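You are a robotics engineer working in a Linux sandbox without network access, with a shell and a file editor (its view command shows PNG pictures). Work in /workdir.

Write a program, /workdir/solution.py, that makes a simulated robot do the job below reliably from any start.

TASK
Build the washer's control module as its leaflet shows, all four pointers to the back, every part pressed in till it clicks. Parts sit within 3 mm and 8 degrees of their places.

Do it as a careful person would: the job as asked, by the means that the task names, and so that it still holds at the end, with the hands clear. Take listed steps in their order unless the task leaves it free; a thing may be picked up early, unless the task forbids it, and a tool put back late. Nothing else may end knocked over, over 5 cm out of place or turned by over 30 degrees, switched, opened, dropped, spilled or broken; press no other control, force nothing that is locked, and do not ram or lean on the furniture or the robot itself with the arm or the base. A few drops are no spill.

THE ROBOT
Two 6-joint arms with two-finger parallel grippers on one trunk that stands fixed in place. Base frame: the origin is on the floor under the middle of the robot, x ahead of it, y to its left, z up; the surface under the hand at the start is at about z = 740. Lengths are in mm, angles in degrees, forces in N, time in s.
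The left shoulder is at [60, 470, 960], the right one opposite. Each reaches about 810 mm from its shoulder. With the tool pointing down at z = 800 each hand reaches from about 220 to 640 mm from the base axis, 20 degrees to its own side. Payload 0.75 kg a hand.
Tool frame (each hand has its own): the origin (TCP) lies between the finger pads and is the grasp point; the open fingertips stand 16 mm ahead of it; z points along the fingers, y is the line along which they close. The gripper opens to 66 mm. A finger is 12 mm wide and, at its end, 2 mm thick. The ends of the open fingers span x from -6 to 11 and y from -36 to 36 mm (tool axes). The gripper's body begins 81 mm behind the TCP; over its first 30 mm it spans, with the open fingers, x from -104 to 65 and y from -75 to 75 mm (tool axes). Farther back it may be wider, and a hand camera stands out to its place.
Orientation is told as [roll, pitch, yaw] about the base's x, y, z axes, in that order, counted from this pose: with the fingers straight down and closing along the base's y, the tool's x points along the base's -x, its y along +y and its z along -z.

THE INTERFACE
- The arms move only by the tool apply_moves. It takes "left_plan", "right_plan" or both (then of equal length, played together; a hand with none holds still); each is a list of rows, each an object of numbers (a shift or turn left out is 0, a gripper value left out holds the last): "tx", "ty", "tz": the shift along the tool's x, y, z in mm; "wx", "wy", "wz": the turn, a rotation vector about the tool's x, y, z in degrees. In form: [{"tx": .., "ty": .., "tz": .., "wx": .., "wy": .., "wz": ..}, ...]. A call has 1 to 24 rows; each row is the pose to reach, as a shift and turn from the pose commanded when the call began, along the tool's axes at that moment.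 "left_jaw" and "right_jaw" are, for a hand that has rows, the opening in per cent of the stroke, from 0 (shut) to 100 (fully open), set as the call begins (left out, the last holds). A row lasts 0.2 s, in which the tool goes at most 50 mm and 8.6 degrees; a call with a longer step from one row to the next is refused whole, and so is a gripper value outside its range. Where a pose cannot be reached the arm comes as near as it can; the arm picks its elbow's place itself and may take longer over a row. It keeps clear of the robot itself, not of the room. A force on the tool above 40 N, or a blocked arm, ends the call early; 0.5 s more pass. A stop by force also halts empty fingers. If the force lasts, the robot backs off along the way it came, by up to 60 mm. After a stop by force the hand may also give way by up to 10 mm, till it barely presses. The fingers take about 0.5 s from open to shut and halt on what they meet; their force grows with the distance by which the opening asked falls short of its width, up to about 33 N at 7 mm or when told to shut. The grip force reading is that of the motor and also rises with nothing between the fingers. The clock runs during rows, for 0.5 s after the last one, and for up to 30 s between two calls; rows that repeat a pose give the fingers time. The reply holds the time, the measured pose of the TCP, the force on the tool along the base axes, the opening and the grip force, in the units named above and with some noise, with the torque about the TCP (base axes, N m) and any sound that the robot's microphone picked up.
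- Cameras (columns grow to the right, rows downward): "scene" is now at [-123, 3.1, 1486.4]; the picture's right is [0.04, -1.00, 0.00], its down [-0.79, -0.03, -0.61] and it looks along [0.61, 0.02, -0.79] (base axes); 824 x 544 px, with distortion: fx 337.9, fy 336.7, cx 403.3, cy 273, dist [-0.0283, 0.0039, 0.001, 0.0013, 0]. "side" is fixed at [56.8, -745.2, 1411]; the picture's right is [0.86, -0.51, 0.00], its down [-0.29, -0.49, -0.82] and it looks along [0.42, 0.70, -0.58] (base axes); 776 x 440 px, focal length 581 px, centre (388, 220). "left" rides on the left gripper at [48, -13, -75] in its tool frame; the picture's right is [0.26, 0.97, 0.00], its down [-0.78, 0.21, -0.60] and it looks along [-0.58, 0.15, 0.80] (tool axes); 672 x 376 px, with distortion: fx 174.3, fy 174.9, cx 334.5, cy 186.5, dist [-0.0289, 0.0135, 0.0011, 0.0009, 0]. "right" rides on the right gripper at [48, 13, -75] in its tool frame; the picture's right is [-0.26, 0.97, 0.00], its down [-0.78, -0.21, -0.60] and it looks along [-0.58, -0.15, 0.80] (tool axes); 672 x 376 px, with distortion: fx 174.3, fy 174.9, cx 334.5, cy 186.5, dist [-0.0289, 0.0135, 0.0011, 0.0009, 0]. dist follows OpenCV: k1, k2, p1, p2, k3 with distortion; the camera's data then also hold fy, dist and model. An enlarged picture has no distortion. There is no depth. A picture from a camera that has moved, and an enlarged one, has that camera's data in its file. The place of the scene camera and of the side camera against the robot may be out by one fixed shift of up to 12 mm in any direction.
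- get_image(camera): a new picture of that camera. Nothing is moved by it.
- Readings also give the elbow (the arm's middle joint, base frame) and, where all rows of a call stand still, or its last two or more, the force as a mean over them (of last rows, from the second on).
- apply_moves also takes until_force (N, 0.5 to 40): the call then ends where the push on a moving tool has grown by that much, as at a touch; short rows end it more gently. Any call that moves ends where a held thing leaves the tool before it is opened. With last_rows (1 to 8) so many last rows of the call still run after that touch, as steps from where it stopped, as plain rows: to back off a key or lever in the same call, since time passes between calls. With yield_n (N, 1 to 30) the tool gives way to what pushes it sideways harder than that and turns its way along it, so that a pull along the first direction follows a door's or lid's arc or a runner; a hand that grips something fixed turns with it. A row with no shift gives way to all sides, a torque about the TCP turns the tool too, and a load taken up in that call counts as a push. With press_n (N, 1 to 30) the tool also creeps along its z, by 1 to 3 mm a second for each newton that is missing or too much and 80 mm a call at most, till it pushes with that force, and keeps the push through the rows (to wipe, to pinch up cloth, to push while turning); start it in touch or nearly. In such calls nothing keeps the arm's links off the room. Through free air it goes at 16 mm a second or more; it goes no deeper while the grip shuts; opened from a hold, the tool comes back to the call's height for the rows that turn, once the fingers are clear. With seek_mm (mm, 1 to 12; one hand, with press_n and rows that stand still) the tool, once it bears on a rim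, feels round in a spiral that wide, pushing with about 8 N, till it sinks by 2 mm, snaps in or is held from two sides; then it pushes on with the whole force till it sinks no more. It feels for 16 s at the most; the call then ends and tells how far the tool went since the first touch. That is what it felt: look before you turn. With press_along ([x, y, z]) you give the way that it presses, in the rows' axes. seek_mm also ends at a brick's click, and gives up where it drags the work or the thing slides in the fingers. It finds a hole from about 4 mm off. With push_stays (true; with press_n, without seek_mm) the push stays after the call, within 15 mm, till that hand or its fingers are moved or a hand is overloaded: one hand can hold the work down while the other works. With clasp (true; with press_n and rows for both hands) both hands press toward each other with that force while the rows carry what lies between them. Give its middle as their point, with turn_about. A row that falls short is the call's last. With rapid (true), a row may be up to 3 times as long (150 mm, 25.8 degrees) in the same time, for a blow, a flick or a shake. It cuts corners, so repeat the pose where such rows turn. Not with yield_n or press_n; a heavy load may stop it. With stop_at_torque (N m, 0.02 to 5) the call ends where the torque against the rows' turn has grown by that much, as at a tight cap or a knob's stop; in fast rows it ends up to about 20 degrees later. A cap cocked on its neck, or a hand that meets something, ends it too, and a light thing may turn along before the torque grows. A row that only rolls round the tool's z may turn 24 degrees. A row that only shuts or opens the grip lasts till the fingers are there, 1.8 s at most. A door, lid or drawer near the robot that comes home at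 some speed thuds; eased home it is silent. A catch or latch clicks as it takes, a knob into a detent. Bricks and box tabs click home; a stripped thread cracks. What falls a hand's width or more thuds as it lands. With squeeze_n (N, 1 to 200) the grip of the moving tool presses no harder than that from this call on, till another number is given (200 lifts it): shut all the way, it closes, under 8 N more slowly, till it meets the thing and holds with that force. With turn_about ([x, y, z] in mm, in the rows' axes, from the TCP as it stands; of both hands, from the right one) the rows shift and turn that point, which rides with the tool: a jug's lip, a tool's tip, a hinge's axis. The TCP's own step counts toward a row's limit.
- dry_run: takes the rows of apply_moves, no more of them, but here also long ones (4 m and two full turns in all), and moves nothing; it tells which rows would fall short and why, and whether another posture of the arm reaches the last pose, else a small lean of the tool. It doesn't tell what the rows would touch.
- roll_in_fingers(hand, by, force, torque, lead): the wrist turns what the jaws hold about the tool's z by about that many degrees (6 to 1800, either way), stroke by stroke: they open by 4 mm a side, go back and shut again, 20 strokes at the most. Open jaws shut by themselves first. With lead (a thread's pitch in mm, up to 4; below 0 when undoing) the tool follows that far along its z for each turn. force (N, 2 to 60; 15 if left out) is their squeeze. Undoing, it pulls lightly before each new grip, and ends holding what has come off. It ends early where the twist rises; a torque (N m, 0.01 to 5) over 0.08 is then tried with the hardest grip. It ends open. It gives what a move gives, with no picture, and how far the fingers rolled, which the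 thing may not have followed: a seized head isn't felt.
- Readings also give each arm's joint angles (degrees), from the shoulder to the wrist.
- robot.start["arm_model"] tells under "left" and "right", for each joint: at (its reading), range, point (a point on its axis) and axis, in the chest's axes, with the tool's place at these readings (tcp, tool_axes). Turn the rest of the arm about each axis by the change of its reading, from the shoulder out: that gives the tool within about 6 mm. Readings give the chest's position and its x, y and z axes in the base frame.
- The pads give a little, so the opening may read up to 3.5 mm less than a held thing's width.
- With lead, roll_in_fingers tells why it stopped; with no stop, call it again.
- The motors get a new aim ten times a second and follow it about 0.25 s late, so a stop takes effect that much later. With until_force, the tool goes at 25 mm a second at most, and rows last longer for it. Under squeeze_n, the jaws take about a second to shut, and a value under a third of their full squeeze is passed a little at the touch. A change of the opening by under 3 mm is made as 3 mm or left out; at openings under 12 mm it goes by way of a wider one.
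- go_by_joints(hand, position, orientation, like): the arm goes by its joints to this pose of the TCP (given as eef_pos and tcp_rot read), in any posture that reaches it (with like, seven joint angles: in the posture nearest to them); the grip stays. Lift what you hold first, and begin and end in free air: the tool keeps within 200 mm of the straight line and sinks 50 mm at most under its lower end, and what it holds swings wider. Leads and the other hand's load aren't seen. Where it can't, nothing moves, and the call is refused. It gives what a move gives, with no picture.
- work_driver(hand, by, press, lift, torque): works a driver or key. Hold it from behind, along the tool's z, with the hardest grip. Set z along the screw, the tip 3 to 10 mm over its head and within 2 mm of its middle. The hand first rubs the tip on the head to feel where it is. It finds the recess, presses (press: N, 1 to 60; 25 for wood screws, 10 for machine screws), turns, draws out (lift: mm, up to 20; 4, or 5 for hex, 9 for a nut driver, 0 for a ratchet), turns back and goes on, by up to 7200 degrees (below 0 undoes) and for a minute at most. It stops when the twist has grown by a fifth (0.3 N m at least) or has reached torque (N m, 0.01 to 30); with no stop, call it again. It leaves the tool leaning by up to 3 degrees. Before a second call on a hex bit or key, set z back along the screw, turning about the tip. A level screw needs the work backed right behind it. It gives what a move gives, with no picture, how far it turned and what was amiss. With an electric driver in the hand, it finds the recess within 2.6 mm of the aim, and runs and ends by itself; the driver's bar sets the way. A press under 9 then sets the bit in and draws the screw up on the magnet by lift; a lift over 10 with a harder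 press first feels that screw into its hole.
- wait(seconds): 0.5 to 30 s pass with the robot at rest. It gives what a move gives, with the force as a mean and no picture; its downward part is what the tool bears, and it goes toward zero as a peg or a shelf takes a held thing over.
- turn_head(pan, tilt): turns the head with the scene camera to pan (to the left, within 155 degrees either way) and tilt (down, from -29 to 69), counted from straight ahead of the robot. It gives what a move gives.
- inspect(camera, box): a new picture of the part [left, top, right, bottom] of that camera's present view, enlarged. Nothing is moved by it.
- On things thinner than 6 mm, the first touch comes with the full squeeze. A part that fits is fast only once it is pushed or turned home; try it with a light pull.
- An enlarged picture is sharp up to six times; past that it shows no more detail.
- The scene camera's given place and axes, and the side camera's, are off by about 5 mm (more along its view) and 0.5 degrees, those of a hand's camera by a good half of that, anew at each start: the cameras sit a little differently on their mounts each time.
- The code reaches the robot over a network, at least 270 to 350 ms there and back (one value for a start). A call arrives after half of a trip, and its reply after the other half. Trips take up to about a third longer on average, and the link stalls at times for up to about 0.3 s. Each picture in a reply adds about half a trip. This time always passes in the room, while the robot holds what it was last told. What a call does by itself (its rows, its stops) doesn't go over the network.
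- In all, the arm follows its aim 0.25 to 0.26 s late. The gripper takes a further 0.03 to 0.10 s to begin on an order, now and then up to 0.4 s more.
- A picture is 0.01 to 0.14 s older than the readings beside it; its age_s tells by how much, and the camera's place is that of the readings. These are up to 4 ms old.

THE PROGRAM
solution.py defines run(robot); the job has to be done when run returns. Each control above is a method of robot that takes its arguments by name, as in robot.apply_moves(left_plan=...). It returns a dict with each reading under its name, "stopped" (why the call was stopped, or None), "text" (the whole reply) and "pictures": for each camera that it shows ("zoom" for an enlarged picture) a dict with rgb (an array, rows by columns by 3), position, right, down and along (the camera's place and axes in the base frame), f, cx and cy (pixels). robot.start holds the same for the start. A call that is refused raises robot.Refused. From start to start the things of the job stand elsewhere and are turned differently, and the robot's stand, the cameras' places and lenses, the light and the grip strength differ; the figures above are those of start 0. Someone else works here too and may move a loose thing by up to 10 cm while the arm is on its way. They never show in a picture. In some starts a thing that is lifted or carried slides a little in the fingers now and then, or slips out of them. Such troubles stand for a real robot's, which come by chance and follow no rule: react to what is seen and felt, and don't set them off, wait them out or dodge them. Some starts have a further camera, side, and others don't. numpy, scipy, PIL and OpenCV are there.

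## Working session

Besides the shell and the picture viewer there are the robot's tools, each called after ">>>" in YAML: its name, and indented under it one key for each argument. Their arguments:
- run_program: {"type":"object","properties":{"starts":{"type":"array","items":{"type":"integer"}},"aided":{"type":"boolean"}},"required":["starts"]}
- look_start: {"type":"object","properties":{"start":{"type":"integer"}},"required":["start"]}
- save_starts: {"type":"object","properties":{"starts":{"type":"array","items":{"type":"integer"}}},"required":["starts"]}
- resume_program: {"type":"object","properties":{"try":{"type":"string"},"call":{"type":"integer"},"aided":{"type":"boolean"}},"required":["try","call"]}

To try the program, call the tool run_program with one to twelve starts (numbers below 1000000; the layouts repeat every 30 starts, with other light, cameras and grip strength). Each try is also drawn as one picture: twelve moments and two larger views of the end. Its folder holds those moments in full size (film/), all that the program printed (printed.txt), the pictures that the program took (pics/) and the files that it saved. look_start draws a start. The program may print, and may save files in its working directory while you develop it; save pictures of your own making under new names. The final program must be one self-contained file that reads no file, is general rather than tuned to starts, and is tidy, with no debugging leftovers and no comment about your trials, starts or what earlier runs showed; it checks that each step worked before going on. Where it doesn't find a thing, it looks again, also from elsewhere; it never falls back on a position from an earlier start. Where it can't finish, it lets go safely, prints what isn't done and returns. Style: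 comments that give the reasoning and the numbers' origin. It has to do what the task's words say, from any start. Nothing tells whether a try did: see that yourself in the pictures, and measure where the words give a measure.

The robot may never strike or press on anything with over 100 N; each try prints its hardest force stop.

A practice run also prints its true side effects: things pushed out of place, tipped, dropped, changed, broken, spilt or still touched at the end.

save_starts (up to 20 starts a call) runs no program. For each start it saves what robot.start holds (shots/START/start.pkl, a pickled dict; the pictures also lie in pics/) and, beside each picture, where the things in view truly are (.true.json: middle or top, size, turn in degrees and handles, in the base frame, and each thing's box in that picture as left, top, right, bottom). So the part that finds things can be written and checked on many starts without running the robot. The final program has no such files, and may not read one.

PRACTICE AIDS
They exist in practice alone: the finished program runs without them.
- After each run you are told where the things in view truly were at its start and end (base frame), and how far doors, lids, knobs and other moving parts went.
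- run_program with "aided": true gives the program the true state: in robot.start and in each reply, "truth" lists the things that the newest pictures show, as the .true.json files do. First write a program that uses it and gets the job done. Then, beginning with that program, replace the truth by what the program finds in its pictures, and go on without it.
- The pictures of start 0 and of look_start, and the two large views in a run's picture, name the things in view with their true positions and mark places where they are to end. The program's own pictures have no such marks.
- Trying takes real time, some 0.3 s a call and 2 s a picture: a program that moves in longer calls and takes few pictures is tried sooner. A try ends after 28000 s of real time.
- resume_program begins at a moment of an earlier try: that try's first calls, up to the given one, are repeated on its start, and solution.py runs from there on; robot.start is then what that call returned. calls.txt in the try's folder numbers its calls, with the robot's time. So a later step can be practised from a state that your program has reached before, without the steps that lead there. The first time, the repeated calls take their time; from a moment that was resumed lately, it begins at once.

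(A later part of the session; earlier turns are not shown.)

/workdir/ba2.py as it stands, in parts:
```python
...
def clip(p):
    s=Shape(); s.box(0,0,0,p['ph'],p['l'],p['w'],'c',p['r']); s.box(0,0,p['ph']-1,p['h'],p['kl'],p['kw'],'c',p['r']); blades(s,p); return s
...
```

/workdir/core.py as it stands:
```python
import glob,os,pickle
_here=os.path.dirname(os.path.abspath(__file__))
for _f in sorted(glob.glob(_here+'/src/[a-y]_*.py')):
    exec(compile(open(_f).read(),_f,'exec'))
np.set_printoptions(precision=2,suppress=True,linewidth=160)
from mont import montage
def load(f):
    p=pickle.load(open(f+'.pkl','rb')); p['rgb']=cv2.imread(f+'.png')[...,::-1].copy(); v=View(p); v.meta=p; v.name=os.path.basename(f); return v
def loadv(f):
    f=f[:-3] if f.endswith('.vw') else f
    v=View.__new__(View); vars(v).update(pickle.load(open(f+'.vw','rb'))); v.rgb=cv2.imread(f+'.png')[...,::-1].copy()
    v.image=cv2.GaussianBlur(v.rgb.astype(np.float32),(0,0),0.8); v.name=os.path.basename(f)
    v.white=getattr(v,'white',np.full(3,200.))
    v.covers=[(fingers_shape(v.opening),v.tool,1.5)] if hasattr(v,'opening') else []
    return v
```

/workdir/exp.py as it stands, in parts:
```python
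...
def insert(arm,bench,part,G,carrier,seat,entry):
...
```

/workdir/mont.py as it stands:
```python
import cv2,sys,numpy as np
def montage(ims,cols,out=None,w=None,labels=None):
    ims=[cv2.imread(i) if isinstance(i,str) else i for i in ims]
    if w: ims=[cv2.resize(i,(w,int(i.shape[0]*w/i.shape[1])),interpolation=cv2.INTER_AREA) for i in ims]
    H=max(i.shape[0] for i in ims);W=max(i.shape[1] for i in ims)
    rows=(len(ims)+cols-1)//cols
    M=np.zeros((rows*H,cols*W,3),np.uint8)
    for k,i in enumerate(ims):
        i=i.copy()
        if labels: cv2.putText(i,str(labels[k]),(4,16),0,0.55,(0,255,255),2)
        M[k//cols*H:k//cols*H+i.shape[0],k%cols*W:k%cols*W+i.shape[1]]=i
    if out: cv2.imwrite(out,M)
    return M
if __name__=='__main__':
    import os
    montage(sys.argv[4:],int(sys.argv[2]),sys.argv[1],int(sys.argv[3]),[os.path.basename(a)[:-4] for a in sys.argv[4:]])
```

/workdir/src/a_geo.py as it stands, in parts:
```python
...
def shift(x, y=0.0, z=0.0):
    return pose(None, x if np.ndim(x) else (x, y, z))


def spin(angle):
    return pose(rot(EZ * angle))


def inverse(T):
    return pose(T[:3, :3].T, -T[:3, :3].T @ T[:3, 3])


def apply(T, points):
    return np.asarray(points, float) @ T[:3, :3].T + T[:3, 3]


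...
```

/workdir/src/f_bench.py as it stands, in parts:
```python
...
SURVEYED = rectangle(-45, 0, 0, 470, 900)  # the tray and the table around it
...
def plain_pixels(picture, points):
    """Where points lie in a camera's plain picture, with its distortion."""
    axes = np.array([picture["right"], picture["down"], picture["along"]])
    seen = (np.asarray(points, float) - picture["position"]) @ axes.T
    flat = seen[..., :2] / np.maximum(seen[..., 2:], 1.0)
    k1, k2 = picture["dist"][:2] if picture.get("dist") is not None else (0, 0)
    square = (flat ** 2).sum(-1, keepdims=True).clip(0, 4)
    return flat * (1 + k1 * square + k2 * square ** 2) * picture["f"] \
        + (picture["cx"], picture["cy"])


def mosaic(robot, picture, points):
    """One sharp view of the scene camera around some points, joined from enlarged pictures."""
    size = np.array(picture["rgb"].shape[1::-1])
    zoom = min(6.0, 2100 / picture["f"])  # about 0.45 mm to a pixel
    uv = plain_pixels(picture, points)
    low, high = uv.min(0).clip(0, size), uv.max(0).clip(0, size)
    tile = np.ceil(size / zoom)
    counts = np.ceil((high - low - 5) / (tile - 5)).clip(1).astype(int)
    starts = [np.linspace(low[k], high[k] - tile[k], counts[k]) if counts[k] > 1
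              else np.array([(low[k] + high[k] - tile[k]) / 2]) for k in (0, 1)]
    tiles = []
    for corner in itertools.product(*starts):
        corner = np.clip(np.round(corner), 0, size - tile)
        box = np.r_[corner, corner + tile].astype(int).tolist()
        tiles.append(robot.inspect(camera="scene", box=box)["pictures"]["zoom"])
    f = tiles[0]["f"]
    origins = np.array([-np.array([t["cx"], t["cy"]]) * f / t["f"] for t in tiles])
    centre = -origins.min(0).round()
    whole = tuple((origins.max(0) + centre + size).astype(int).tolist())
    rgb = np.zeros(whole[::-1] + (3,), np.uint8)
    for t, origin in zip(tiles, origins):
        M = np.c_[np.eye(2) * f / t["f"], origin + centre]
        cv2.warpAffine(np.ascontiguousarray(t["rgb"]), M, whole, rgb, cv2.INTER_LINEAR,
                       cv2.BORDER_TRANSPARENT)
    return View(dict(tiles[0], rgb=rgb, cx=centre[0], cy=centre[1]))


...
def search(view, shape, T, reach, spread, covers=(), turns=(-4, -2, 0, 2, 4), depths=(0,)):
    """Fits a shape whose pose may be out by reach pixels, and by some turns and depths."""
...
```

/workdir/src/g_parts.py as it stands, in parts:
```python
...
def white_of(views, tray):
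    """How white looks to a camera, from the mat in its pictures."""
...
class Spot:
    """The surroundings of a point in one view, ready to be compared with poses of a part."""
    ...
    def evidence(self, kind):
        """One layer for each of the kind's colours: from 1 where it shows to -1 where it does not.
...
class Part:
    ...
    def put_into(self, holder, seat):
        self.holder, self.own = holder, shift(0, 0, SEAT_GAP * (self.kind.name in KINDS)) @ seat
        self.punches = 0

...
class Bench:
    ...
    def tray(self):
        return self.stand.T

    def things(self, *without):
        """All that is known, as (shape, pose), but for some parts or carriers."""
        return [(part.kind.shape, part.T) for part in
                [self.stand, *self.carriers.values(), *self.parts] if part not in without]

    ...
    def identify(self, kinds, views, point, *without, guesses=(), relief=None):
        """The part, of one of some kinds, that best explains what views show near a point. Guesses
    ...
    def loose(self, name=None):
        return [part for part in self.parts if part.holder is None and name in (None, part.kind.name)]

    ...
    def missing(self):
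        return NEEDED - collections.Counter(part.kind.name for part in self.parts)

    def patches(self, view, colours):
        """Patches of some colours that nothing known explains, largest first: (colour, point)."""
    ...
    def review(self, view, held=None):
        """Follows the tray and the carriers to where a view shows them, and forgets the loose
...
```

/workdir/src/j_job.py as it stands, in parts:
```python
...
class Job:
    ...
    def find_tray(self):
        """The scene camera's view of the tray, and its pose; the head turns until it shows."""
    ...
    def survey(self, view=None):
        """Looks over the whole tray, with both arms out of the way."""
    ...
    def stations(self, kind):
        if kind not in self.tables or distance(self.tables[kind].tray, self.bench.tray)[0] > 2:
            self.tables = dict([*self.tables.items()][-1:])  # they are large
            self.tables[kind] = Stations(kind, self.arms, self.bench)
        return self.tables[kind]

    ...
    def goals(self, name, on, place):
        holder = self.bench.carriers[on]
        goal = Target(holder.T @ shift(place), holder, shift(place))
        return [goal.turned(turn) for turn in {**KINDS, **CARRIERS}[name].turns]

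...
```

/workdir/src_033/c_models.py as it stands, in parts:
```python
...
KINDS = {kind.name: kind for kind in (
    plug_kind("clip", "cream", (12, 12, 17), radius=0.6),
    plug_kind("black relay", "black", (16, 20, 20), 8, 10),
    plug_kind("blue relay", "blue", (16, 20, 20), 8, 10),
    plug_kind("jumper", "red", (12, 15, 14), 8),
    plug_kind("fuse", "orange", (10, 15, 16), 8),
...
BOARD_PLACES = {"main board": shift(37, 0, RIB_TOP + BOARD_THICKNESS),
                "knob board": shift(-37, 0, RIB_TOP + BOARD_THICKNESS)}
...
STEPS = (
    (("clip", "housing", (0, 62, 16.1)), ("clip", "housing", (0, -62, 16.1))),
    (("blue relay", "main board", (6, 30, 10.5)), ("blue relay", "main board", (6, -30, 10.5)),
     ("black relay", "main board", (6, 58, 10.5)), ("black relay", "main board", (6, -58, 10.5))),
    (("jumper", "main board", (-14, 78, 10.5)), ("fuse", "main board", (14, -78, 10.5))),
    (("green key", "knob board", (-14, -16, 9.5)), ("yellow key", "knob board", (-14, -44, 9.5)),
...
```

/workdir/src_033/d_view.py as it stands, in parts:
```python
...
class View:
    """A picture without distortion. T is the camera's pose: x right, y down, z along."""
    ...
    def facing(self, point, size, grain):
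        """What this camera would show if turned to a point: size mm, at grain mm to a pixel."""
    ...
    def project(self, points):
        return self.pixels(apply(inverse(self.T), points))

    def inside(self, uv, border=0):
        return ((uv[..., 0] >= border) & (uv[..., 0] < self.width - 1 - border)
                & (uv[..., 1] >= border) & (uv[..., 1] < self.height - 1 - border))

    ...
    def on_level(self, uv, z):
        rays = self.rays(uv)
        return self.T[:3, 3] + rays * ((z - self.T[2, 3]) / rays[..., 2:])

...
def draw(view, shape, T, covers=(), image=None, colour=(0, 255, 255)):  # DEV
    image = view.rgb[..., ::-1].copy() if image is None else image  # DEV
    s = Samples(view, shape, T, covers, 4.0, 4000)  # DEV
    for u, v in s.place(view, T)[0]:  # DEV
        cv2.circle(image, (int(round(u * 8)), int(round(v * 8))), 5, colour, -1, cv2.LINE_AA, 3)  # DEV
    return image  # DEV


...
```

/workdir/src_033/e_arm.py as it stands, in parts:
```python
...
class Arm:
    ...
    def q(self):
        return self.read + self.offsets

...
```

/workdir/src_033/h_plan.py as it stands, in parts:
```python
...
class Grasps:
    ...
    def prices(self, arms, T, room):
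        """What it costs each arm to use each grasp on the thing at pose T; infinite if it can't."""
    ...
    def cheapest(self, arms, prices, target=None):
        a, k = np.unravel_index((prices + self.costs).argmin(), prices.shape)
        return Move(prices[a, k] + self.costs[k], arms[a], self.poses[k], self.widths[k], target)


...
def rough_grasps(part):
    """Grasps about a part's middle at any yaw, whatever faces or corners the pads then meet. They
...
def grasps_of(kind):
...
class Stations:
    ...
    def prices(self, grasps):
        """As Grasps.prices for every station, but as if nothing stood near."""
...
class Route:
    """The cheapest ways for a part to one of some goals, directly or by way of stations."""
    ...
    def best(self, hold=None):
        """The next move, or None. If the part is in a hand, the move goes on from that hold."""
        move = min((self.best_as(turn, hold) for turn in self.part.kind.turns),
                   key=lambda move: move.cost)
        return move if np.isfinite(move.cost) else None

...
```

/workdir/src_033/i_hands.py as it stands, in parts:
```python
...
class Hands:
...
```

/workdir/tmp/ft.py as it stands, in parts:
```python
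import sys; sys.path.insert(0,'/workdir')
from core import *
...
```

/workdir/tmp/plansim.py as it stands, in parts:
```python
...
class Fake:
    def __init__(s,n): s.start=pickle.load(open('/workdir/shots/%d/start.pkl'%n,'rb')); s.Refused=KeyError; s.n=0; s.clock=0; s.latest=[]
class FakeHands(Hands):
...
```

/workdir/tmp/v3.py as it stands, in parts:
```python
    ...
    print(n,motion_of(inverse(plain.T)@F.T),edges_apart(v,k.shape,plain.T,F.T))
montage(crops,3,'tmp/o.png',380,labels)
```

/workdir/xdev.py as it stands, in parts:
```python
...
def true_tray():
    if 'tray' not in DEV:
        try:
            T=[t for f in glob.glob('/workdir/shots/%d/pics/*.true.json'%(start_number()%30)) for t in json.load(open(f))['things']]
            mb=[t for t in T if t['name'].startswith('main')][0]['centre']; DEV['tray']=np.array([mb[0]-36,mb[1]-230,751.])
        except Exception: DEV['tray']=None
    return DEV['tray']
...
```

```bash
cd /workdir && cat > tmp/rp.py <<'E'
"""offline rebuild of a FINAL run's state from its pics"""
import sys,json,time; sys.path.insert(0,'/workdir')
from core import *
cv2.setNumThreads(1)
for n in 'shot dev_survey dev_sweep dev_plan dev_hold dev_find dev_seat checkpoint'.split(): globals()[n]=lambda *a,**k:None
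import core
for n in 'shot dev_survey dev_sweep dev_plan dev_hold dev_find dev_seat checkpoint'.split(): setattr(core,n,lambda *a,**k:None)
def pic(f):
    p=json.load(open(f[:-4]+'.json')); p['rgb']=cv2.imread(f)[...,::-1].copy(); p['file']=f
    for k in ('position','right','down','along'): p[k]=np.array(p[k])
    return p
class Fake:
    Refused=KeyError
    def __init__(s,run):
        s.run=run; s.n=int(run.split('start')[-1]); s.start=pickle.load(open('/workdir/shots/%d/start.pkl'%(s.n%30),'rb'))
        fs=sorted(glob.glob('/workdir/runs/%s/pics/*.png'%run),key=lambda f:int(os.path.basename(f).split('_')[0]))
        s.scene=[f for f in fs if f.endswith('scene.png')][1]; eye=json.load(open(s.scene[:-4]+'.json'))['position']
        s.groups=[]; s.hand=[]; last=-9; z=[f for f in fs if f.endswith('zoom.png')]; sc=[]
        for f in z:
            j=json.load(open(f[:-4]+'.json'))
            (sc if np.linalg.norm(np.subtract(j['position'],eye))<5 else s.hand).append(f)
        num=lambda f:int(os.path.basename(f).split('_')[0]); k=1
        while num(sc[k])==num(sc[k-1])+1: k+=1
        s.groups=[sc[i:i+k] for i in range(0,len(sc),k)]; s.q=list(s.groups[0])
    def turn_head(s,**k): pass
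    def get_image(s,camera): return {'pictures':{'scene':pic(s.scene)}}
    def inspect(s,camera,box): return {'pictures':{'zoom':pic(s.q.pop(0))}}
def job_of(run,survey=True):
    r=Fake(run); job=Job(r); view,tray=job.find_tray(); job.bench=Bench(tray); job.hands=Hands(job.arms,job.bench)
    for a in job.arms: a.limit=job.bench.limit
    job.view0=view
    if survey: job.survey(view)
    return job
def view_of(job,k):
    job.robot.q=list(job.robot.groups[k]); v=mosaic(job.robot,job.picture,apply(job.bench.tray,SURVEYED)); v.T=job.head@v.T; v.white=white_of([v],job.bench.tray); return v
def true_tray(n):
    T=[t for f in glob.glob('/workdir/shots/%d/pics/*.true.json'%(n%30)) for t in json.load(open(f))['things']]
    mb=[t for t in T if t['name'].startswith('main')][0]['centre']; return np.array([mb[0]-36,mb[1]-230,751.])
def set_built(job,main,yaw,count,skip=()):
    """module with main board middle (true base), first count places filled"""
    b=job.bench; b.parts=[]; off=np.array([*main,751.])-true_tray(job.robot.n)
    H=b.tray@shift(off)@spin(yaw+90)@shift(-37); b.carriers['housing'].own=H; job.berth=H
    for name,seat in BOARD_PLACES.items(): b.carriers[name].put_into(b.carriers['housing'],seat); b.carriers[name].clicked=True
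    for i,(name,on,place) in enumerate(list(itertools.chain(*STEPS))[:count]):
        if i in skip: continue
        p=Part(KINDS[name],None); p.put_into(b.carriers[on],shift(place)); p.clicked=True; b.parts.append(p)
def tell(job):
    for p in job.bench.loose(): print('  %-11s'%p.kind.name,apply(inverse(job.bench.tray),p.middle).round(0),'tilt %.0f worth %.2f'%(p.tilt,p.worth))
    print('  missing',dict(job.bench.missing()))
def plan(job,p,place):
    r=Route(job,p,job.goals(*place)); m=r.best(); g=rough_grasps(p); f=g.cheapest(job.arms,g.prices(job.arms,p.T,r.room))
    s=grasps_of(p.kind).prices(job.arms,p.T,r.room)
    print('  plan',p.kind.name,'starts',np.isfinite(s).sum(1),'ends',np.isfinite(r.ends).sum((0,2)),'best',m and ('%.1f'%m.cost,m.arm.name,bool(m.target.holder)),'rough %.1f'%f.cost); return r,m
ALL=list(itertools.chain(*STEPS))
E
cat > tmp/t1.py <<'E'
from rp import *
for run,main,yaw,count,skip,place in (('033_start21',(468,1),-88,16,(14,),14),('033_start27',(515,105),-90,16,(14,),14),('033_start28',(504,112),-90,16,(14,),14),('033_start24',(464,111),-91,12,(8,),8)):
    print('==',run); job=job_of(run); tell(job)
    set_built(job,main,yaw,count,skip); v=view_of(job,-1); job.survey(v); tell(job)
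    for p in job.bench.loose(ALL[place][0]): plan(job,p,ALL[place])
    im=v.rgb[...,::-1].copy()
    for p in job.bench.loose(): draw(v,p.kind.shape,p.T,image=im)
    cv2.imwrite('tmp/%s.jpg'%run,im)
E
time python tmp/t1.py 2>&1 | grep -v "^follows"
```

```text
== 033_start21
  dial        [ -43. -326.   10.] tilt 1 worth 1.12
  blue relay  [-145.  135.    8.] tilt 90 worth 1.21
  blue relay  [-92. 150.   8.] tilt 90 worth 1.12
  black relay [-22. 270.   8.] tilt 90 worth 1.07
  display     [-194.   -8.   15.] tilt 1 worth 0.97
  knob        [-124.  -53.   10.] tilt 0 worth 1.02
  knob        [-151. -204.   10.] tilt 0 worth 1.02
  jumper      [-164.   46.    6.] tilt 90 worth 1.17
  black relay [-175.  -93.    8.] tilt 90 worth 0.95
  green key   [-108. -241.    6.] tilt 90 worth 1.09
  clip        [-133.   15.    7.] tilt 94 worth 0.94
  fuse        [-174.  -49.    5.] tilt 90 worth 1.07
  blue key    [-68. 283.   6.] tilt 90 worth 1.02
  clip        [ -34. -220.    7.] tilt 95 worth 0.85
  yellow key  [-197. -137.    6.] tilt 90 worth 0.90
  missing {'knob': 1}
  missing {'knob': 1}
== 033_start27
  dial        [-134.  -62.   10.] tilt 1 worth 1.20
  blue relay  [-132.   80.    8.] tilt 90 worth 1.21
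  blue relay  [-174.  337.    8.] tilt 90 worth 1.16
  display     [-97. 336.  15.] tilt 1 worth 1.10
  knob        [-163. -176.   10.] tilt 0 worth 1.19
  black relay [-155.  271.    8.] tilt 90 worth 1.12
  knob        [-208. -331.   10.] tilt 0 worth 1.10
  black relay [-212.  118.    8.] tilt 90 worth 0.93
  jumper      [ 90. 276.   6.] tilt 90 worth 1.09
  clip        [-183.   -8.    7.] tilt 95 worth 0.94
  clip        [-238. -109.   -2.] tilt 116 worth 0.90
  blue key    [-95.  55.   6.] tilt 90 worth 1.01
  fuse        [120. 141.  -6.] tilt 90 worth 1.01
  green key   [  99. -289.    6.] tilt 90 worth 0.95
  yellow key  [-100. -237.    6.] tilt 90 worth 0.86
  missing {'knob': 1}
  missing {'knob': 1}
== 033_start28
  dial        [ -29. -193.   10.] tilt 1 worth 1.08
  blue relay  [-188.  206.    8.] tilt 90 worth 1.21
  blue relay  [-206.  -22.    8.] tilt 90 worth 1.18
  display     [-173.  300.   15.] tilt 0 worth 1.09
  knob        [-136. -120.   10.] tilt 0 worth 1.07
  black relay [-112.  229.    8.] tilt 90 worth 1.03
  knob        [-192. -129.   10.] tilt 0 worth 1.04
  black relay [-187.   67.    8.] tilt 90 worth 0.97
  jumper      [-158.  -79.    6.] tilt 90 worth 1.13
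  green key   [-107.  -46.    6.] tilt 90 worth 1.03
  clip        [-198. -264.    7.] tilt 95 worth 0.90
  fuse        [-150.   82.    5.] tilt 90 worth 1.00
  clip        [-129. -340.    7.] tilt 95 worth 0.86
  yellow key  [ -91. -184.    6.] tilt 90 worth 0.90
  blue key    [-61. 214.  16.] tilt 90 worth 0.87
  knob        [99. -9. 11.] tilt 90 worth 0.52
  missing {}
  knob        [99. -9. 11.] tilt 90 worth 0.52
  missing {}
  plan knob starts [0 0] ends [162  59] best None rough 7.3
== 033_start24
  dial        [ -51. -266.   10.] tilt 1 worth 1.09
  blue relay  [-17. 173.   8.] tilt 90 worth 1.20
  black relay [-104.   98.    8.] tilt 90 worth 1.15
  knob        [-146.   32.   10.] tilt 0 worth 1.16
  blue relay  [-198.  331.    8.] tilt 90 worth 1.11
  display     [-100.  177.   15.] tilt 0 worth 1.05
  knob        [-191.  -60.   10.] tilt 0 worth 1.11
  black relay [-189.  161.    8.] tilt 90 worth 1.07
  jumper      [-100.  -45.    6.] tilt 90 worth 1.18
  fuse        [-194.  217.    5.] tilt 90 worth 1.14
  clip        [-135.  -80.    7.] tilt 94 worth 0.98
  knob        [-208. -193.   10.] tilt 0 worth 0.95
  green key   [-204.  -12.    6.] tilt 90 worth 1.04
  clip        [-102. -112.    7.] tilt 95 worth 0.88
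  blue key    [-189.  263.    6.] tilt 90 worth 0.92
  yellow key  [ -79. -174.    6.] tilt 90 worth 0.90
  missing {}
  dial        [ -51. -266.   10.] tilt 1 worth 1.09
  knob        [-191.  -60.   10.] tilt 0 worth 1.09
  knob        [ -39. -180.   10.] tilt 0 worth 1.06
  knob        [-208. -193.   10.] tilt 0 worth 0.85
  missing {'green key': 1}
real	2m5.910s
user	2m3.017s
sys	0m1.085s
```

```bash
cd /workdir && cat > tmp/t2.py <<'E'
from rp import *
C=[];L=[]
for run,main,yaw,count,skip,name,P in (('033_start21',(468,1),-88,16,(14,),'knob',(387,-362,749)),('033_start27',(515,105),-90,16,(14,),'knob',(604,-261,749)),('033_start28',(504,112),-90,16,(14,),'knob',(631,62,750)),('033_start24',(464,111),-91,12,(8,),'green key',(392,104,776))):
    job=job_of(run,False); b=job.bench; set_built(job,main,yaw,count,skip); v=view_of(job,-1); b.review(v)
    p=apply(b.tray,np.array(P)-true_tray(job.robot.n)); k=KINDS[name]
    print(run,'tray',apply(inverse(b.tray),p),'white',v.white,'patches',[(c,apply(inverse(b.tray),q).round()) for c,q in b.patches(v,{k.colour})])
    f=b.identify([k],[v],p); print('  identify at truth',f.worth,f.T is not None and (f.middle-p,f.tilt))
    s=v.facing(p,76,0.25); C.append(s.rgb[...,::-1]); L.append(run[-2:]+' scene')
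    sp=Spot(v,p,b.things()); C.append(cv2.cvtColor((sp.shares[k.colour]*255).astype(np.uint8),cv2.COLOR_GRAY2BGR)); L.append('share')
    C.append(cv2.cvtColor((sp.evidence(k)[...,0]*127+128).clip(0,255).astype(np.uint8),cv2.COLOR_GRAY2BGR)); L.append('evid')
    best=[]
    for fn in job.robot.hand[-14:]:
        h=View(pic(fn)); uv=h.project(np.array(P,float)); d=apply(inverse(h.T),np.array(P,float))[2]
        if d>0 and h.inside(uv): best.append((fn,h))
    print('  hand views',[os.path.basename(f)[:4] for f,_ in best])
    for fn,h in (best[-2:]+[None]*2)[:2] if len(best)>1 else [(None,None)]*2:
        C.append(np.zeros((50,50,3),np.uint8) if h is None else h.facing(np.array(P,float),110,0.36).rgb[...,::-1]); L.append('hand')
montage([cv2.resize(c,(260,260)) for c in C],5,'tmp/o.png',260,L)
E
time python tmp/t2.py 2>&1 | grep -v "^follows"
```

```text
033_start21 tray [-133. -382.   -2.] white [161.59 172.7  180.28] patches [('white', array([-137., -384.,    8.])), ('white', array([-104.,  -97.,    8.]))]
  identify at truth -inf False
  hand views []
033_start27 tray [ -16. -381.   -2.] white [207.76 214.14 215.76] patches [('white', array([173., -94.,   8.])), ('white', array([ -20., -382.,    8.])), ('white', array([-158.,  -89.,    8.])), ('white', array([-65., -74.,   8.]))]
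  identify at truth 0.045624927827348526 (array([-30.02,  11.38,  31.43]), np.float64(0.3152379510825574))
  hand views []
033_start28 tray [111.  -8.  -1.] white [188.64 195.19 201.35] patches [('white', array([104., -10.,   8.])), ('white', array([-70., -31.,   8.])), ('white', array([ 171., -335.,    8.]))]
  identify at truth 0.5246425983614077 (array([-11.7 ,  -1.28,  11.79]), np.float64(89.9410214150202))
  hand views ['1240', '1246', '1252', '1256', '1267', '1273', '1280', '1284', '1295', '1301']
033_start24 tray [-128.   34.   25.] white [165.35 169.46 169.7 ] patches [('green', array([-118.,   -1.,    8.])), ('green', array([-119.,  -30.,    8.]))]
  identify at truth -inf False
  hand views ['1067', '1086', '1136', '1137', '1154', '1156', '1165']
real	0m15.561s
user	0m14.599s
sys	0m0.904s
```

View /workdir/tmp/o.png

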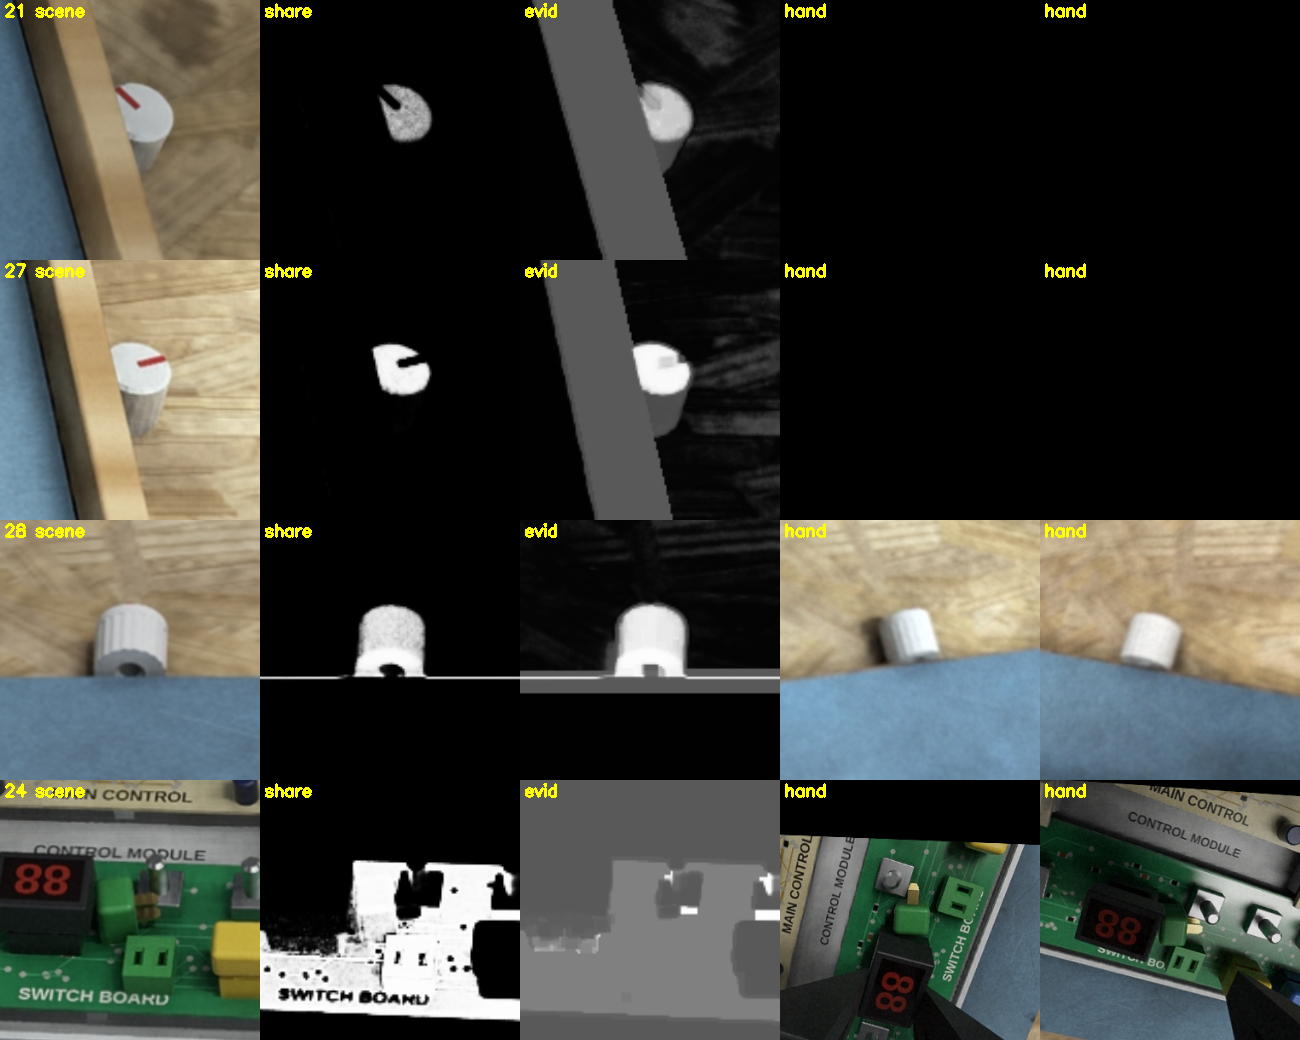

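```bash
cd /workdir && cat > tmp/t3.py <<'E'
from rp import *
job=job_of('033_start20'); tell(job); b=job.bench
set_built(job,(465,4),-90,7); v=view_of(job,-1); job.survey(v); tell(job)
for p in b.loose('fuse'):
    r,m=plan(job,p,ALL[7])
    if r.stations is not None: print('nests',r.extra[r.stations.flat:], 'finite flat',np.isfinite(r.extra[:r.stations.flat]).sum())
im=v.rgb[...,::-1].copy()
for p in b.loose(): draw(v,p.kind.shape,p.T,image=im)
cv2.imwrite('tmp/o2.jpg',cv2.resize(im,None,fx=1400/im.shape[1],fy=1400/im.shape[1],interpolation=cv2.INTER_AREA))
pickle.dump([(p.kind.name,p.own,p.worth) for p in b.loose()],open('tmp/l20.pkl','wb'))
r=Fake('033_start24'); num=lambda f:int(os.path.basename(f).split('_')[0])
print([num(g[0]) for g in r.groups]); print([num(f) for f in r.hand][-60:])
E
time python tmp/t3.py 2>&1 | grep -v "^follows"
```

```text
  dial        [-196. -266.   10.] tilt 1 worth 1.31
  blue relay  [-148.  -87.    8.] tilt 90 worth 1.20
  blue relay  [98. 62.  8.] tilt 91 worth 1.15
  black relay [-169.  332.    8.] tilt 90 worth 1.15
  knob        [ -88. -235.   10.] tilt 0 worth 1.14
  display     [-137.  109.   15.] tilt 0 worth 1.05
  knob        [  93. -220.   10.] tilt 0 worth 1.08
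  knob        [ -93. -165.   10.] tilt 0 worth 1.07
  black relay [-193.  -99.    8.] tilt 90 worth 1.02
  jumper      [-16. 258.   6.] tilt 90 worth 1.19
  blue key    [-140.  153.    6.] tilt 90 worth 1.01
  green key   [-151. -320.    6.] tilt 90 worth 0.99
  clip        [-194.  -38.    7.] tilt 94 worth 0.87
  yellow key  [-189. -191.    6.] tilt 90 worth 0.84
  clip        [ -32. -153.    7.] tilt 95 worth 0.72
  missing {'fuse': 1}
  dial        [-196. -266.   10.] tilt 1 worth 1.30
  knob        [ -88. -235.   10.] tilt 0 worth 1.13
  knob        [  93. -220.   10.] tilt 0 worth 1.10
  knob        [ -93. -165.   10.] tilt 0 worth 1.07
  display     [-158.  224.   15.] tilt 0 worth 0.97
  green key   [-151. -320.    6.] tilt 90 worth 1.03
  blue key    [-140.  153.    6.] tilt 90 worth 1.00
  fuse        [ -6. 226.   5.] tilt 90 worth 0.97
  yellow key  [-189. -191.    6.] tilt 90 worth 0.83
  missing {}
  plan fuse starts [51  0] ends [  0 206] best ('28.9', 'left', False) rough 3.8
nests [3.   3.   3.   3.   3.99 3.99  inf  inf 3.   3.   3.05 3.05 3.   3.  ] finite flat 496
[6, 80, 224, 298, 373, 416, 653, 774, 854, 1181, 1193, 1205]
[723, 735, 743, 747, 751, 753, 754, 781, 784, 790, 793, 801, 806, 812, 815, 816, 835, 841, 862, 866, 870, 875, 877, 886, 890, 896, 899, 900, 921, 924, 929, 931, 932, 951, 955, 960, 962, 963, 975, 976, 1015, 1016, 1031, 1047, 1064, 1066, 1067, 1086, 1115, 1123, 1129, 1134, 1136, 1137, 1154, 1156, 1165, 1189, 1201, 1213]
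real	0m31.672s
user	0m30.826s
sys	0m0.453s
```

View /workdir/tmp/o2.jpg

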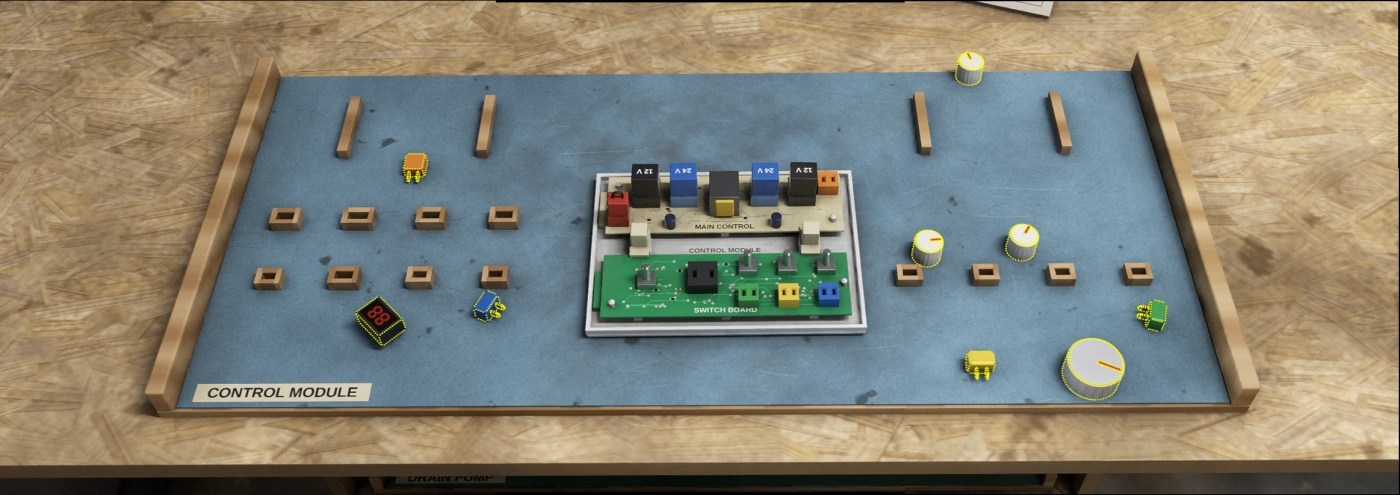

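```bash
cd /workdir && cat > tmp/t4.py <<'E'
from rp import *
r=Fake('033_start20'); num=lambda f:int(os.path.basename(f).split('_')[0])
print([num(g[0]) for g in r.groups])
out=[]
for f in r.hand:
    if num(f)>700 and num(f)<1250:
        v=View(pic(f)); p=v.on_level(np.array([336,188.]),757)-true_tray(20); out.append('%d(%.0f,%.0f)'%(num(f),p[0],p[1]))
print(' '.join(out))
r=Fake('033_start24'); F=[f for f in r.hand if 860<num(f)<1020]
montage([cv2.imread(f) for f in F],5,'tmp/o.png',310,[str(num(f)) for f in F])
E
python tmp/t4.py; sed -n 845,925p runs/033_start24/calls.txt | awk '{printf "%s:%s ",$1,substr($4,1,3)}'
```

```text
[6, 80, 155, 240, 364, 418, 561, 678, 705, 728, 751, 773, 797, 820, 843, 868, 890, 915, 941, 962, 985, 1011, 1032, 1054, 1081, 1103, 1124, 1149, 1175, 1196, 1217, 1243, 1264, 1287, 1311, 1334, 1356, 1382, 1403, 1425, 1449, 1470, 1494, 1521, 1548, 1572, 1595, 1624, 1646, 1667, 1692, 1714, 1739, 1764, 1786, 1811, 1833, 1854, 1880, 1902, 1924, 1947]
712(-6,226) 715(-6,226) 735(-7,226) 740(-7,227) 758(-5,225) 761(-5,225) 780(-7,225) 783(-8,225) 804(-7,225) 807(-7,225) 827(-7,226) 830(-7,226) 850(-6,225) 856(-6,225) 875(-6,225) 878(-6,226) 899(-7,226) 902(-8,226) 924(-4,225) 927(-5,225) 948(-4,226) 951(-4,226) 969(-7,225) 973(-6,225) 994(-7,225) 997(-8,225) 1018(-4,224) 1021(-4,225) 1040(-5,226) 1043(-5,226) 1063(-6,226) 1067(-7,225) 1088(-6,225) 1091(-5,226) 1110(-6,226) 1113(-6,226) 1133(-7,226) 1136(-7,226) 1157(-4,226) 1163(-5,225) 1182(-6,225) 1185(-6,224) 1203(-7,224) 1206(-6,224) 1227(-8,226) 1230(-8,226)
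845:app 846:app 847:app 848:app 849:app 850:app 851:app 852:app 853:app 854:app 855:app 856:app 857:app 858:app 859:go_ 860:app 861:ins 862:app 863:app 864:ins 865:app 866:app 867:app 868:app 869:ins 870:app 871:ins 872:ins 873:app 874:app 875:app 876:app 877:app 878:app 879:app 880:app 881:app 882:app 883:app 884:app 885:app 886:app 887:app 888:app 889:app 890:ins 891:app 892:app 893:app 894:ins 895:app 896:app 897:app 898:app 899:ins 900:app 901:ins 902:ins 903:app 904:app 905:app 906:app 907:app 908:app 909:app 910:app 911:app 912:app 913:app 914:ins 915:ins 916:app 917:app 918:app 919:app 920:app 921:app 922:app 923:app 924:app 925:app 
```

View /workdir/tmp/o.png

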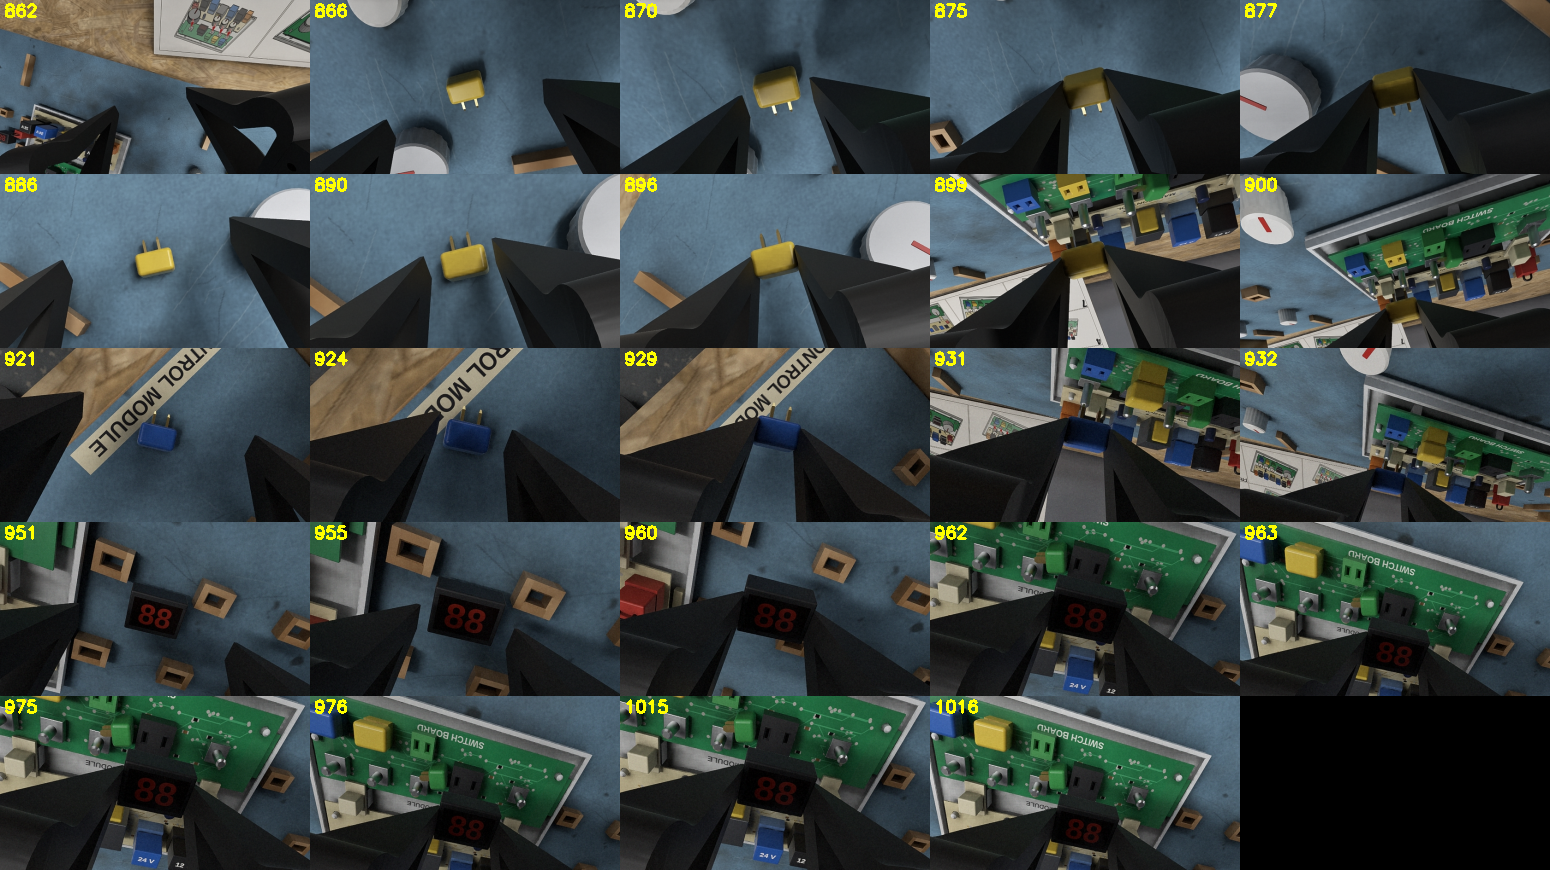

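```bash
cd /workdir && cat > tmp/t4.py <<'E'
from rp import *
num=lambda f:int(os.path.basename(f).split('_')[0])
r=Fake('033_start24'); F=[f for f in r.hand if 800<num(f)<850]
montage([cv2.imread(f) for f in F],3,'tmp/o.png',500,[str(num(f)) for f in F])
E
python tmp/t4.py; sed -n 765,842p runs/033_start24/calls.txt | awk '{printf "%s:%s:%s ",$1,$2,substr($4,1,3)}'
```

```text
765:1619.7:app 766:1621.5:app 767:1623.4:app 768:1625.2:app 769:1627.1:app 770:1629.0:app 771:1630.9:app 772:1632.7:app 773:1635.5:app 774:1638.4:app 775:1639.6:app 776:1641.9:app 777:1642.2:ins 778:1644.7:app 779:1645.9:app 780:1647.3:app 781:1650.1:app 782:1653.3:app 783:1653.7:ins 784:1656.8:app 785:1659.2:app 786:1660.9:app 787:1662.8:app 788:1664.2:app 789:1665.4:app 790:1668.0:app 791:1670.6:app 792:1675.0:app 793:1676.2:go_ 794:1677.2:go_ 795:1677.5:ins 796:1678.0:ins 797:1678.5:ins 798:1679.0:ins 799:1679.4:ins 800:1679.9:ins 801:1686.5:app 802:1691.5:app 803:1691.8:ins 804:1701.3:app 805:1707.0:app 806:1712.5:app 807:1712.8:ins 808:1715.1:app 809:1717.3:app 810:1719.0:app 811:1719.4:ins 812:1723.5:app 813:1725.2:app 814:1726.9:app 815:1729.5:app 816:1729.8:ins 817:1734.3:app 818:1734.8:ins 819:1737.2:app 820:1739.6:app 821:1740.9:app 822:1743.0:app 823:1745.6:app 824:1751.5:app 825:1754.5:app 826:1754.8:ins 827:1757.2:app 828:1759.2:app 829:1760.8:app 830:1761.1:ins 831:1764.1:app 832:1765.8:app 833:1767.5:app 834:1769.4:app 835:1772.1:app 836:1772.4:ins 837:1778.6:app 838:1780.4:app 839:1780.7:ins 840:1781.4:ins 841:1783.9:app 842:1785.9:app 
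```

View /workdir/tmp/o.png

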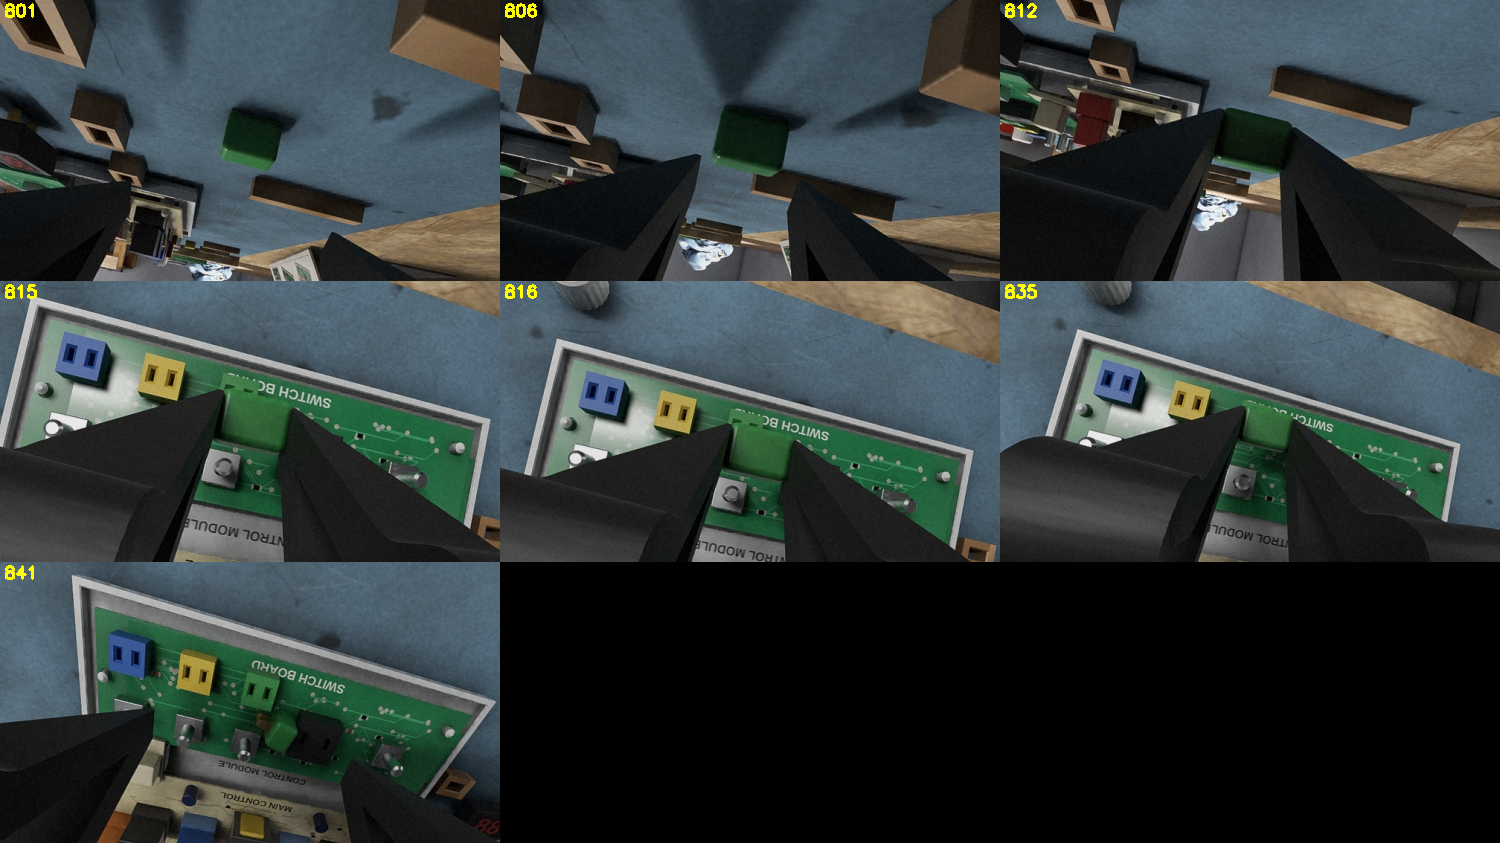

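```bash
cd /workdir && cat > tmp/st.py <<'E'
import glob,re,collections
rows=[];cl=collections.Counter();tries=collections.defaultdict(list)
for f in sorted(glob.glob('runs/03[0-2]_start*/log.txt')):
    L=open(f).read().split('\n'); kind=None; nt=0
    for i,l in enumerate(L):
        m=re.match(r'  PLAN\[\d+ \d+s\] (held|pick) (.*?) (left|right)',l)
        if m: kind=m.group(2); lean=re.search(r'lean \S+',l).group(0); nest='tray' in l.split('->')[-1]; nt=0
        if l.startswith('    try'): nt+=1
        if l.startswith('    pressed') and not nest:
            cl[kind,l.split()[1]]+=1; tries[kind].append(nt)
            if l.split()[1]=='False':
                j=max(k for k in range(i) if L[k].startswith('      dip'))
                P=[re.search(r'push (\d+) \S+ \[(.*?)\]',x) for x in L[j:i]]; P=[(p.group(1),float(p.group(2).split()[2])) for p in P if p]
                dip=float(re.search(r'\[(.*?)\]',L[j]).group(1).split()[2])
                res=[x.strip()[:60] for x in L[i+1:i+40] if x.startswith(('    punched','TROUBLE'))][:2]
                seat=next((x.strip()[:62] for x in L[i+1:i+20] if x.startswith('    in seat')),'')
                rows.append((kind,f[5:16],lean,nt,'dip %.1f last %s %.1f'%(dip,*P[-1]),l.split('False')[1][:48],seat,res[:1] if res and 'True' in res[0] else res))
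for k in tries: print(k,cl[k,'True'],cl[k,'False'],'tries %.1f'%(sum(tries[k])/len(tries[k])))
for r in sorted(rows):
    if 'key' in r[0] or 'True' not in str(r[-1]): print(*r)
E
python tmp/st.py | cut -c1-260
```

```text
main board 28 4 tries 1.1
knob board 31 2 tries 1.0
clip 56 8 tries 1.0
blue relay 26 39 tries 1.1
black relay 17 45 tries 1.0
jumper 24 6 tries 1.0
fuse 27 1 tries 1.5
green key 29 0 tries 1.1
yellow key 29 0 tries 1.0
blue key 29 0 tries 1.2
display 26 1 tries 1.0
knob 63 1 tries 1.0
dial 18 0 tries 1.0
black relay 030_start8/ lean 39>53 1 dip 8.3 last 18 0.0  [ 0.72 -0.25  4.18 -2.23 17.96 -0.57] in seat 0.76 [ 1.1   0.06  0.05 -0.2  -4.59 -0.33] TRUTH err [ ['punched False', 'TROUBLE the left arm was stopped: stopped in row 5 (left han']
black relay 030_start8/ lean 46>46 1 dip 4.5 last 18 2.8  [-0.1  -1.74  2.07 -1.63  1.09  0.17] in seat 0.86 [ 1.17 -1.73  6.97  3.38 -1.14  0.8 ] TRUTH err [ ['punched False', 'TROUBLE the left arm was stopped: stopped in row 7 (left han']
black relay 031_start33 lean 31>29 2 dip 9.6 last 18 4.6  [ 4.81 -2.39  6.98 -1.18 -2.76 -0.63] in seat 0.13 [-0.38  0.24  2.78 -0.56  1.82 -1.44] TRUTH err [ ['TROUBLE the black relay does not stand in its seat as it sho', 'TROUBLE the left arm was stopped: s
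black relay 032_start62 lean 44>45 1 dip 6.8 last 18 0.1  [ 0.06  0.82  1.49 -2.01  5.51 -0.78] in seat 0.45 [ 0.63  0.13  1.15 -3.38  5.4  -0.7 ] TRUTH err [ ['TROUBLE the black relay does not stand in its seat as it sho', 'TROUBLE the black relay sticks in i
black relay 032_start62 lean 45>45 1 dip 7.2 last 18 0.4  [ 1.07 -0.92  0.32 -1.62  2.69 -0.52] in seat 0.46 [ 0.6   0.17  1.21 -0.49  4.47 -0.35] TRUTH err [ ['TROUBLE the black relay does not stand in its seat as it sho', 'TROUBLE the black relay sticks in i
black relay 032_start64 lean 49>44 1 dip 5.9 last 18 -0.3  [-0.08  0.21  0.75 -2.13  3.19 -1.48] in seat 0.50 [ 0.29  0.46  1.36 -1.07  7.18 -0.55] TRUTH err [ ['TROUBLE the black relay does not stand in its seat as it sho', 'TROUBLE the black relay sticks in 
blue relay 030_start8/ lean 38>52 1 dip 8.1 last 18 -3.0  [ 2.01  0.04  3.84 -0.32 28.91  0.63] in seat 0.82 [-0.84 -0.01 -0.97  0.3   1.03 -0.26] TRUTH err [ ['punched False']
clip 032_start62 lean 42>53 1 dip 7.1 last 18 1.4  [ 0.23  0.83  1.61 -2.12 -0.96 -0.94] in seat 0.91 [ 0.54  0.38 -0.41 -3.04 -0.11 -0.69] TRUTH err [ ['TROUBLE the clip does not stand in its seat as it should', 'TROUBLE the clip sticks in its socket']
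display 032_start62 lean 45>45 1 dip 7.3 last 18 0.9  [ 0.34  0.25  3.6  -1.25  8.97 -0.69]  []
jumper 032_start34 lean 47>45 1 dip 4.5 last 18 3.6  [ 2.46 -3.9   4.59 -2.33 -0.39  0.41] in seat -0.03 [-1.86 -0.2  -0.69  1.65  2.78  1.11] TRUTH err  ['punched False', 'TROUBLE the jumper is no longer in its seat']
jumper 032_start64 lean 45>45 1 dip 7.0 last 18 1.7  [ 0.71 -0.41  2.01 -2.45  2.42 -0.55] in seat 0.56 [ 0.84  0.45  0.35 -1.18  3.   -0.49] TRUTH err [ ['TROUBLE the jumper does not stand in its seat as it should', 'TROUBLE the jumper sticks in its socket']
knob board 030_start8/ lean 25>25 1 dip 7.4 last 18 1.6  [-2.33 -0.52  4.9   2.11  0.29  1.22] in seat 0.92 [-1.34 -0.03  3.5   1.75  2.31  1.03] ['punched False', 'TROUBLE the left arm was stopped: stopped in row 5 (left han']
main board 032_start39 lean 20>20 1 dip 9.4 last 18 2.8  [-1.43 -0.03  3.92  1.92 -1.59  0.29] in seat 0.48 [-4.4  -0.08  3.91  2.   -2.32  0.7 ] ['punched False']
```

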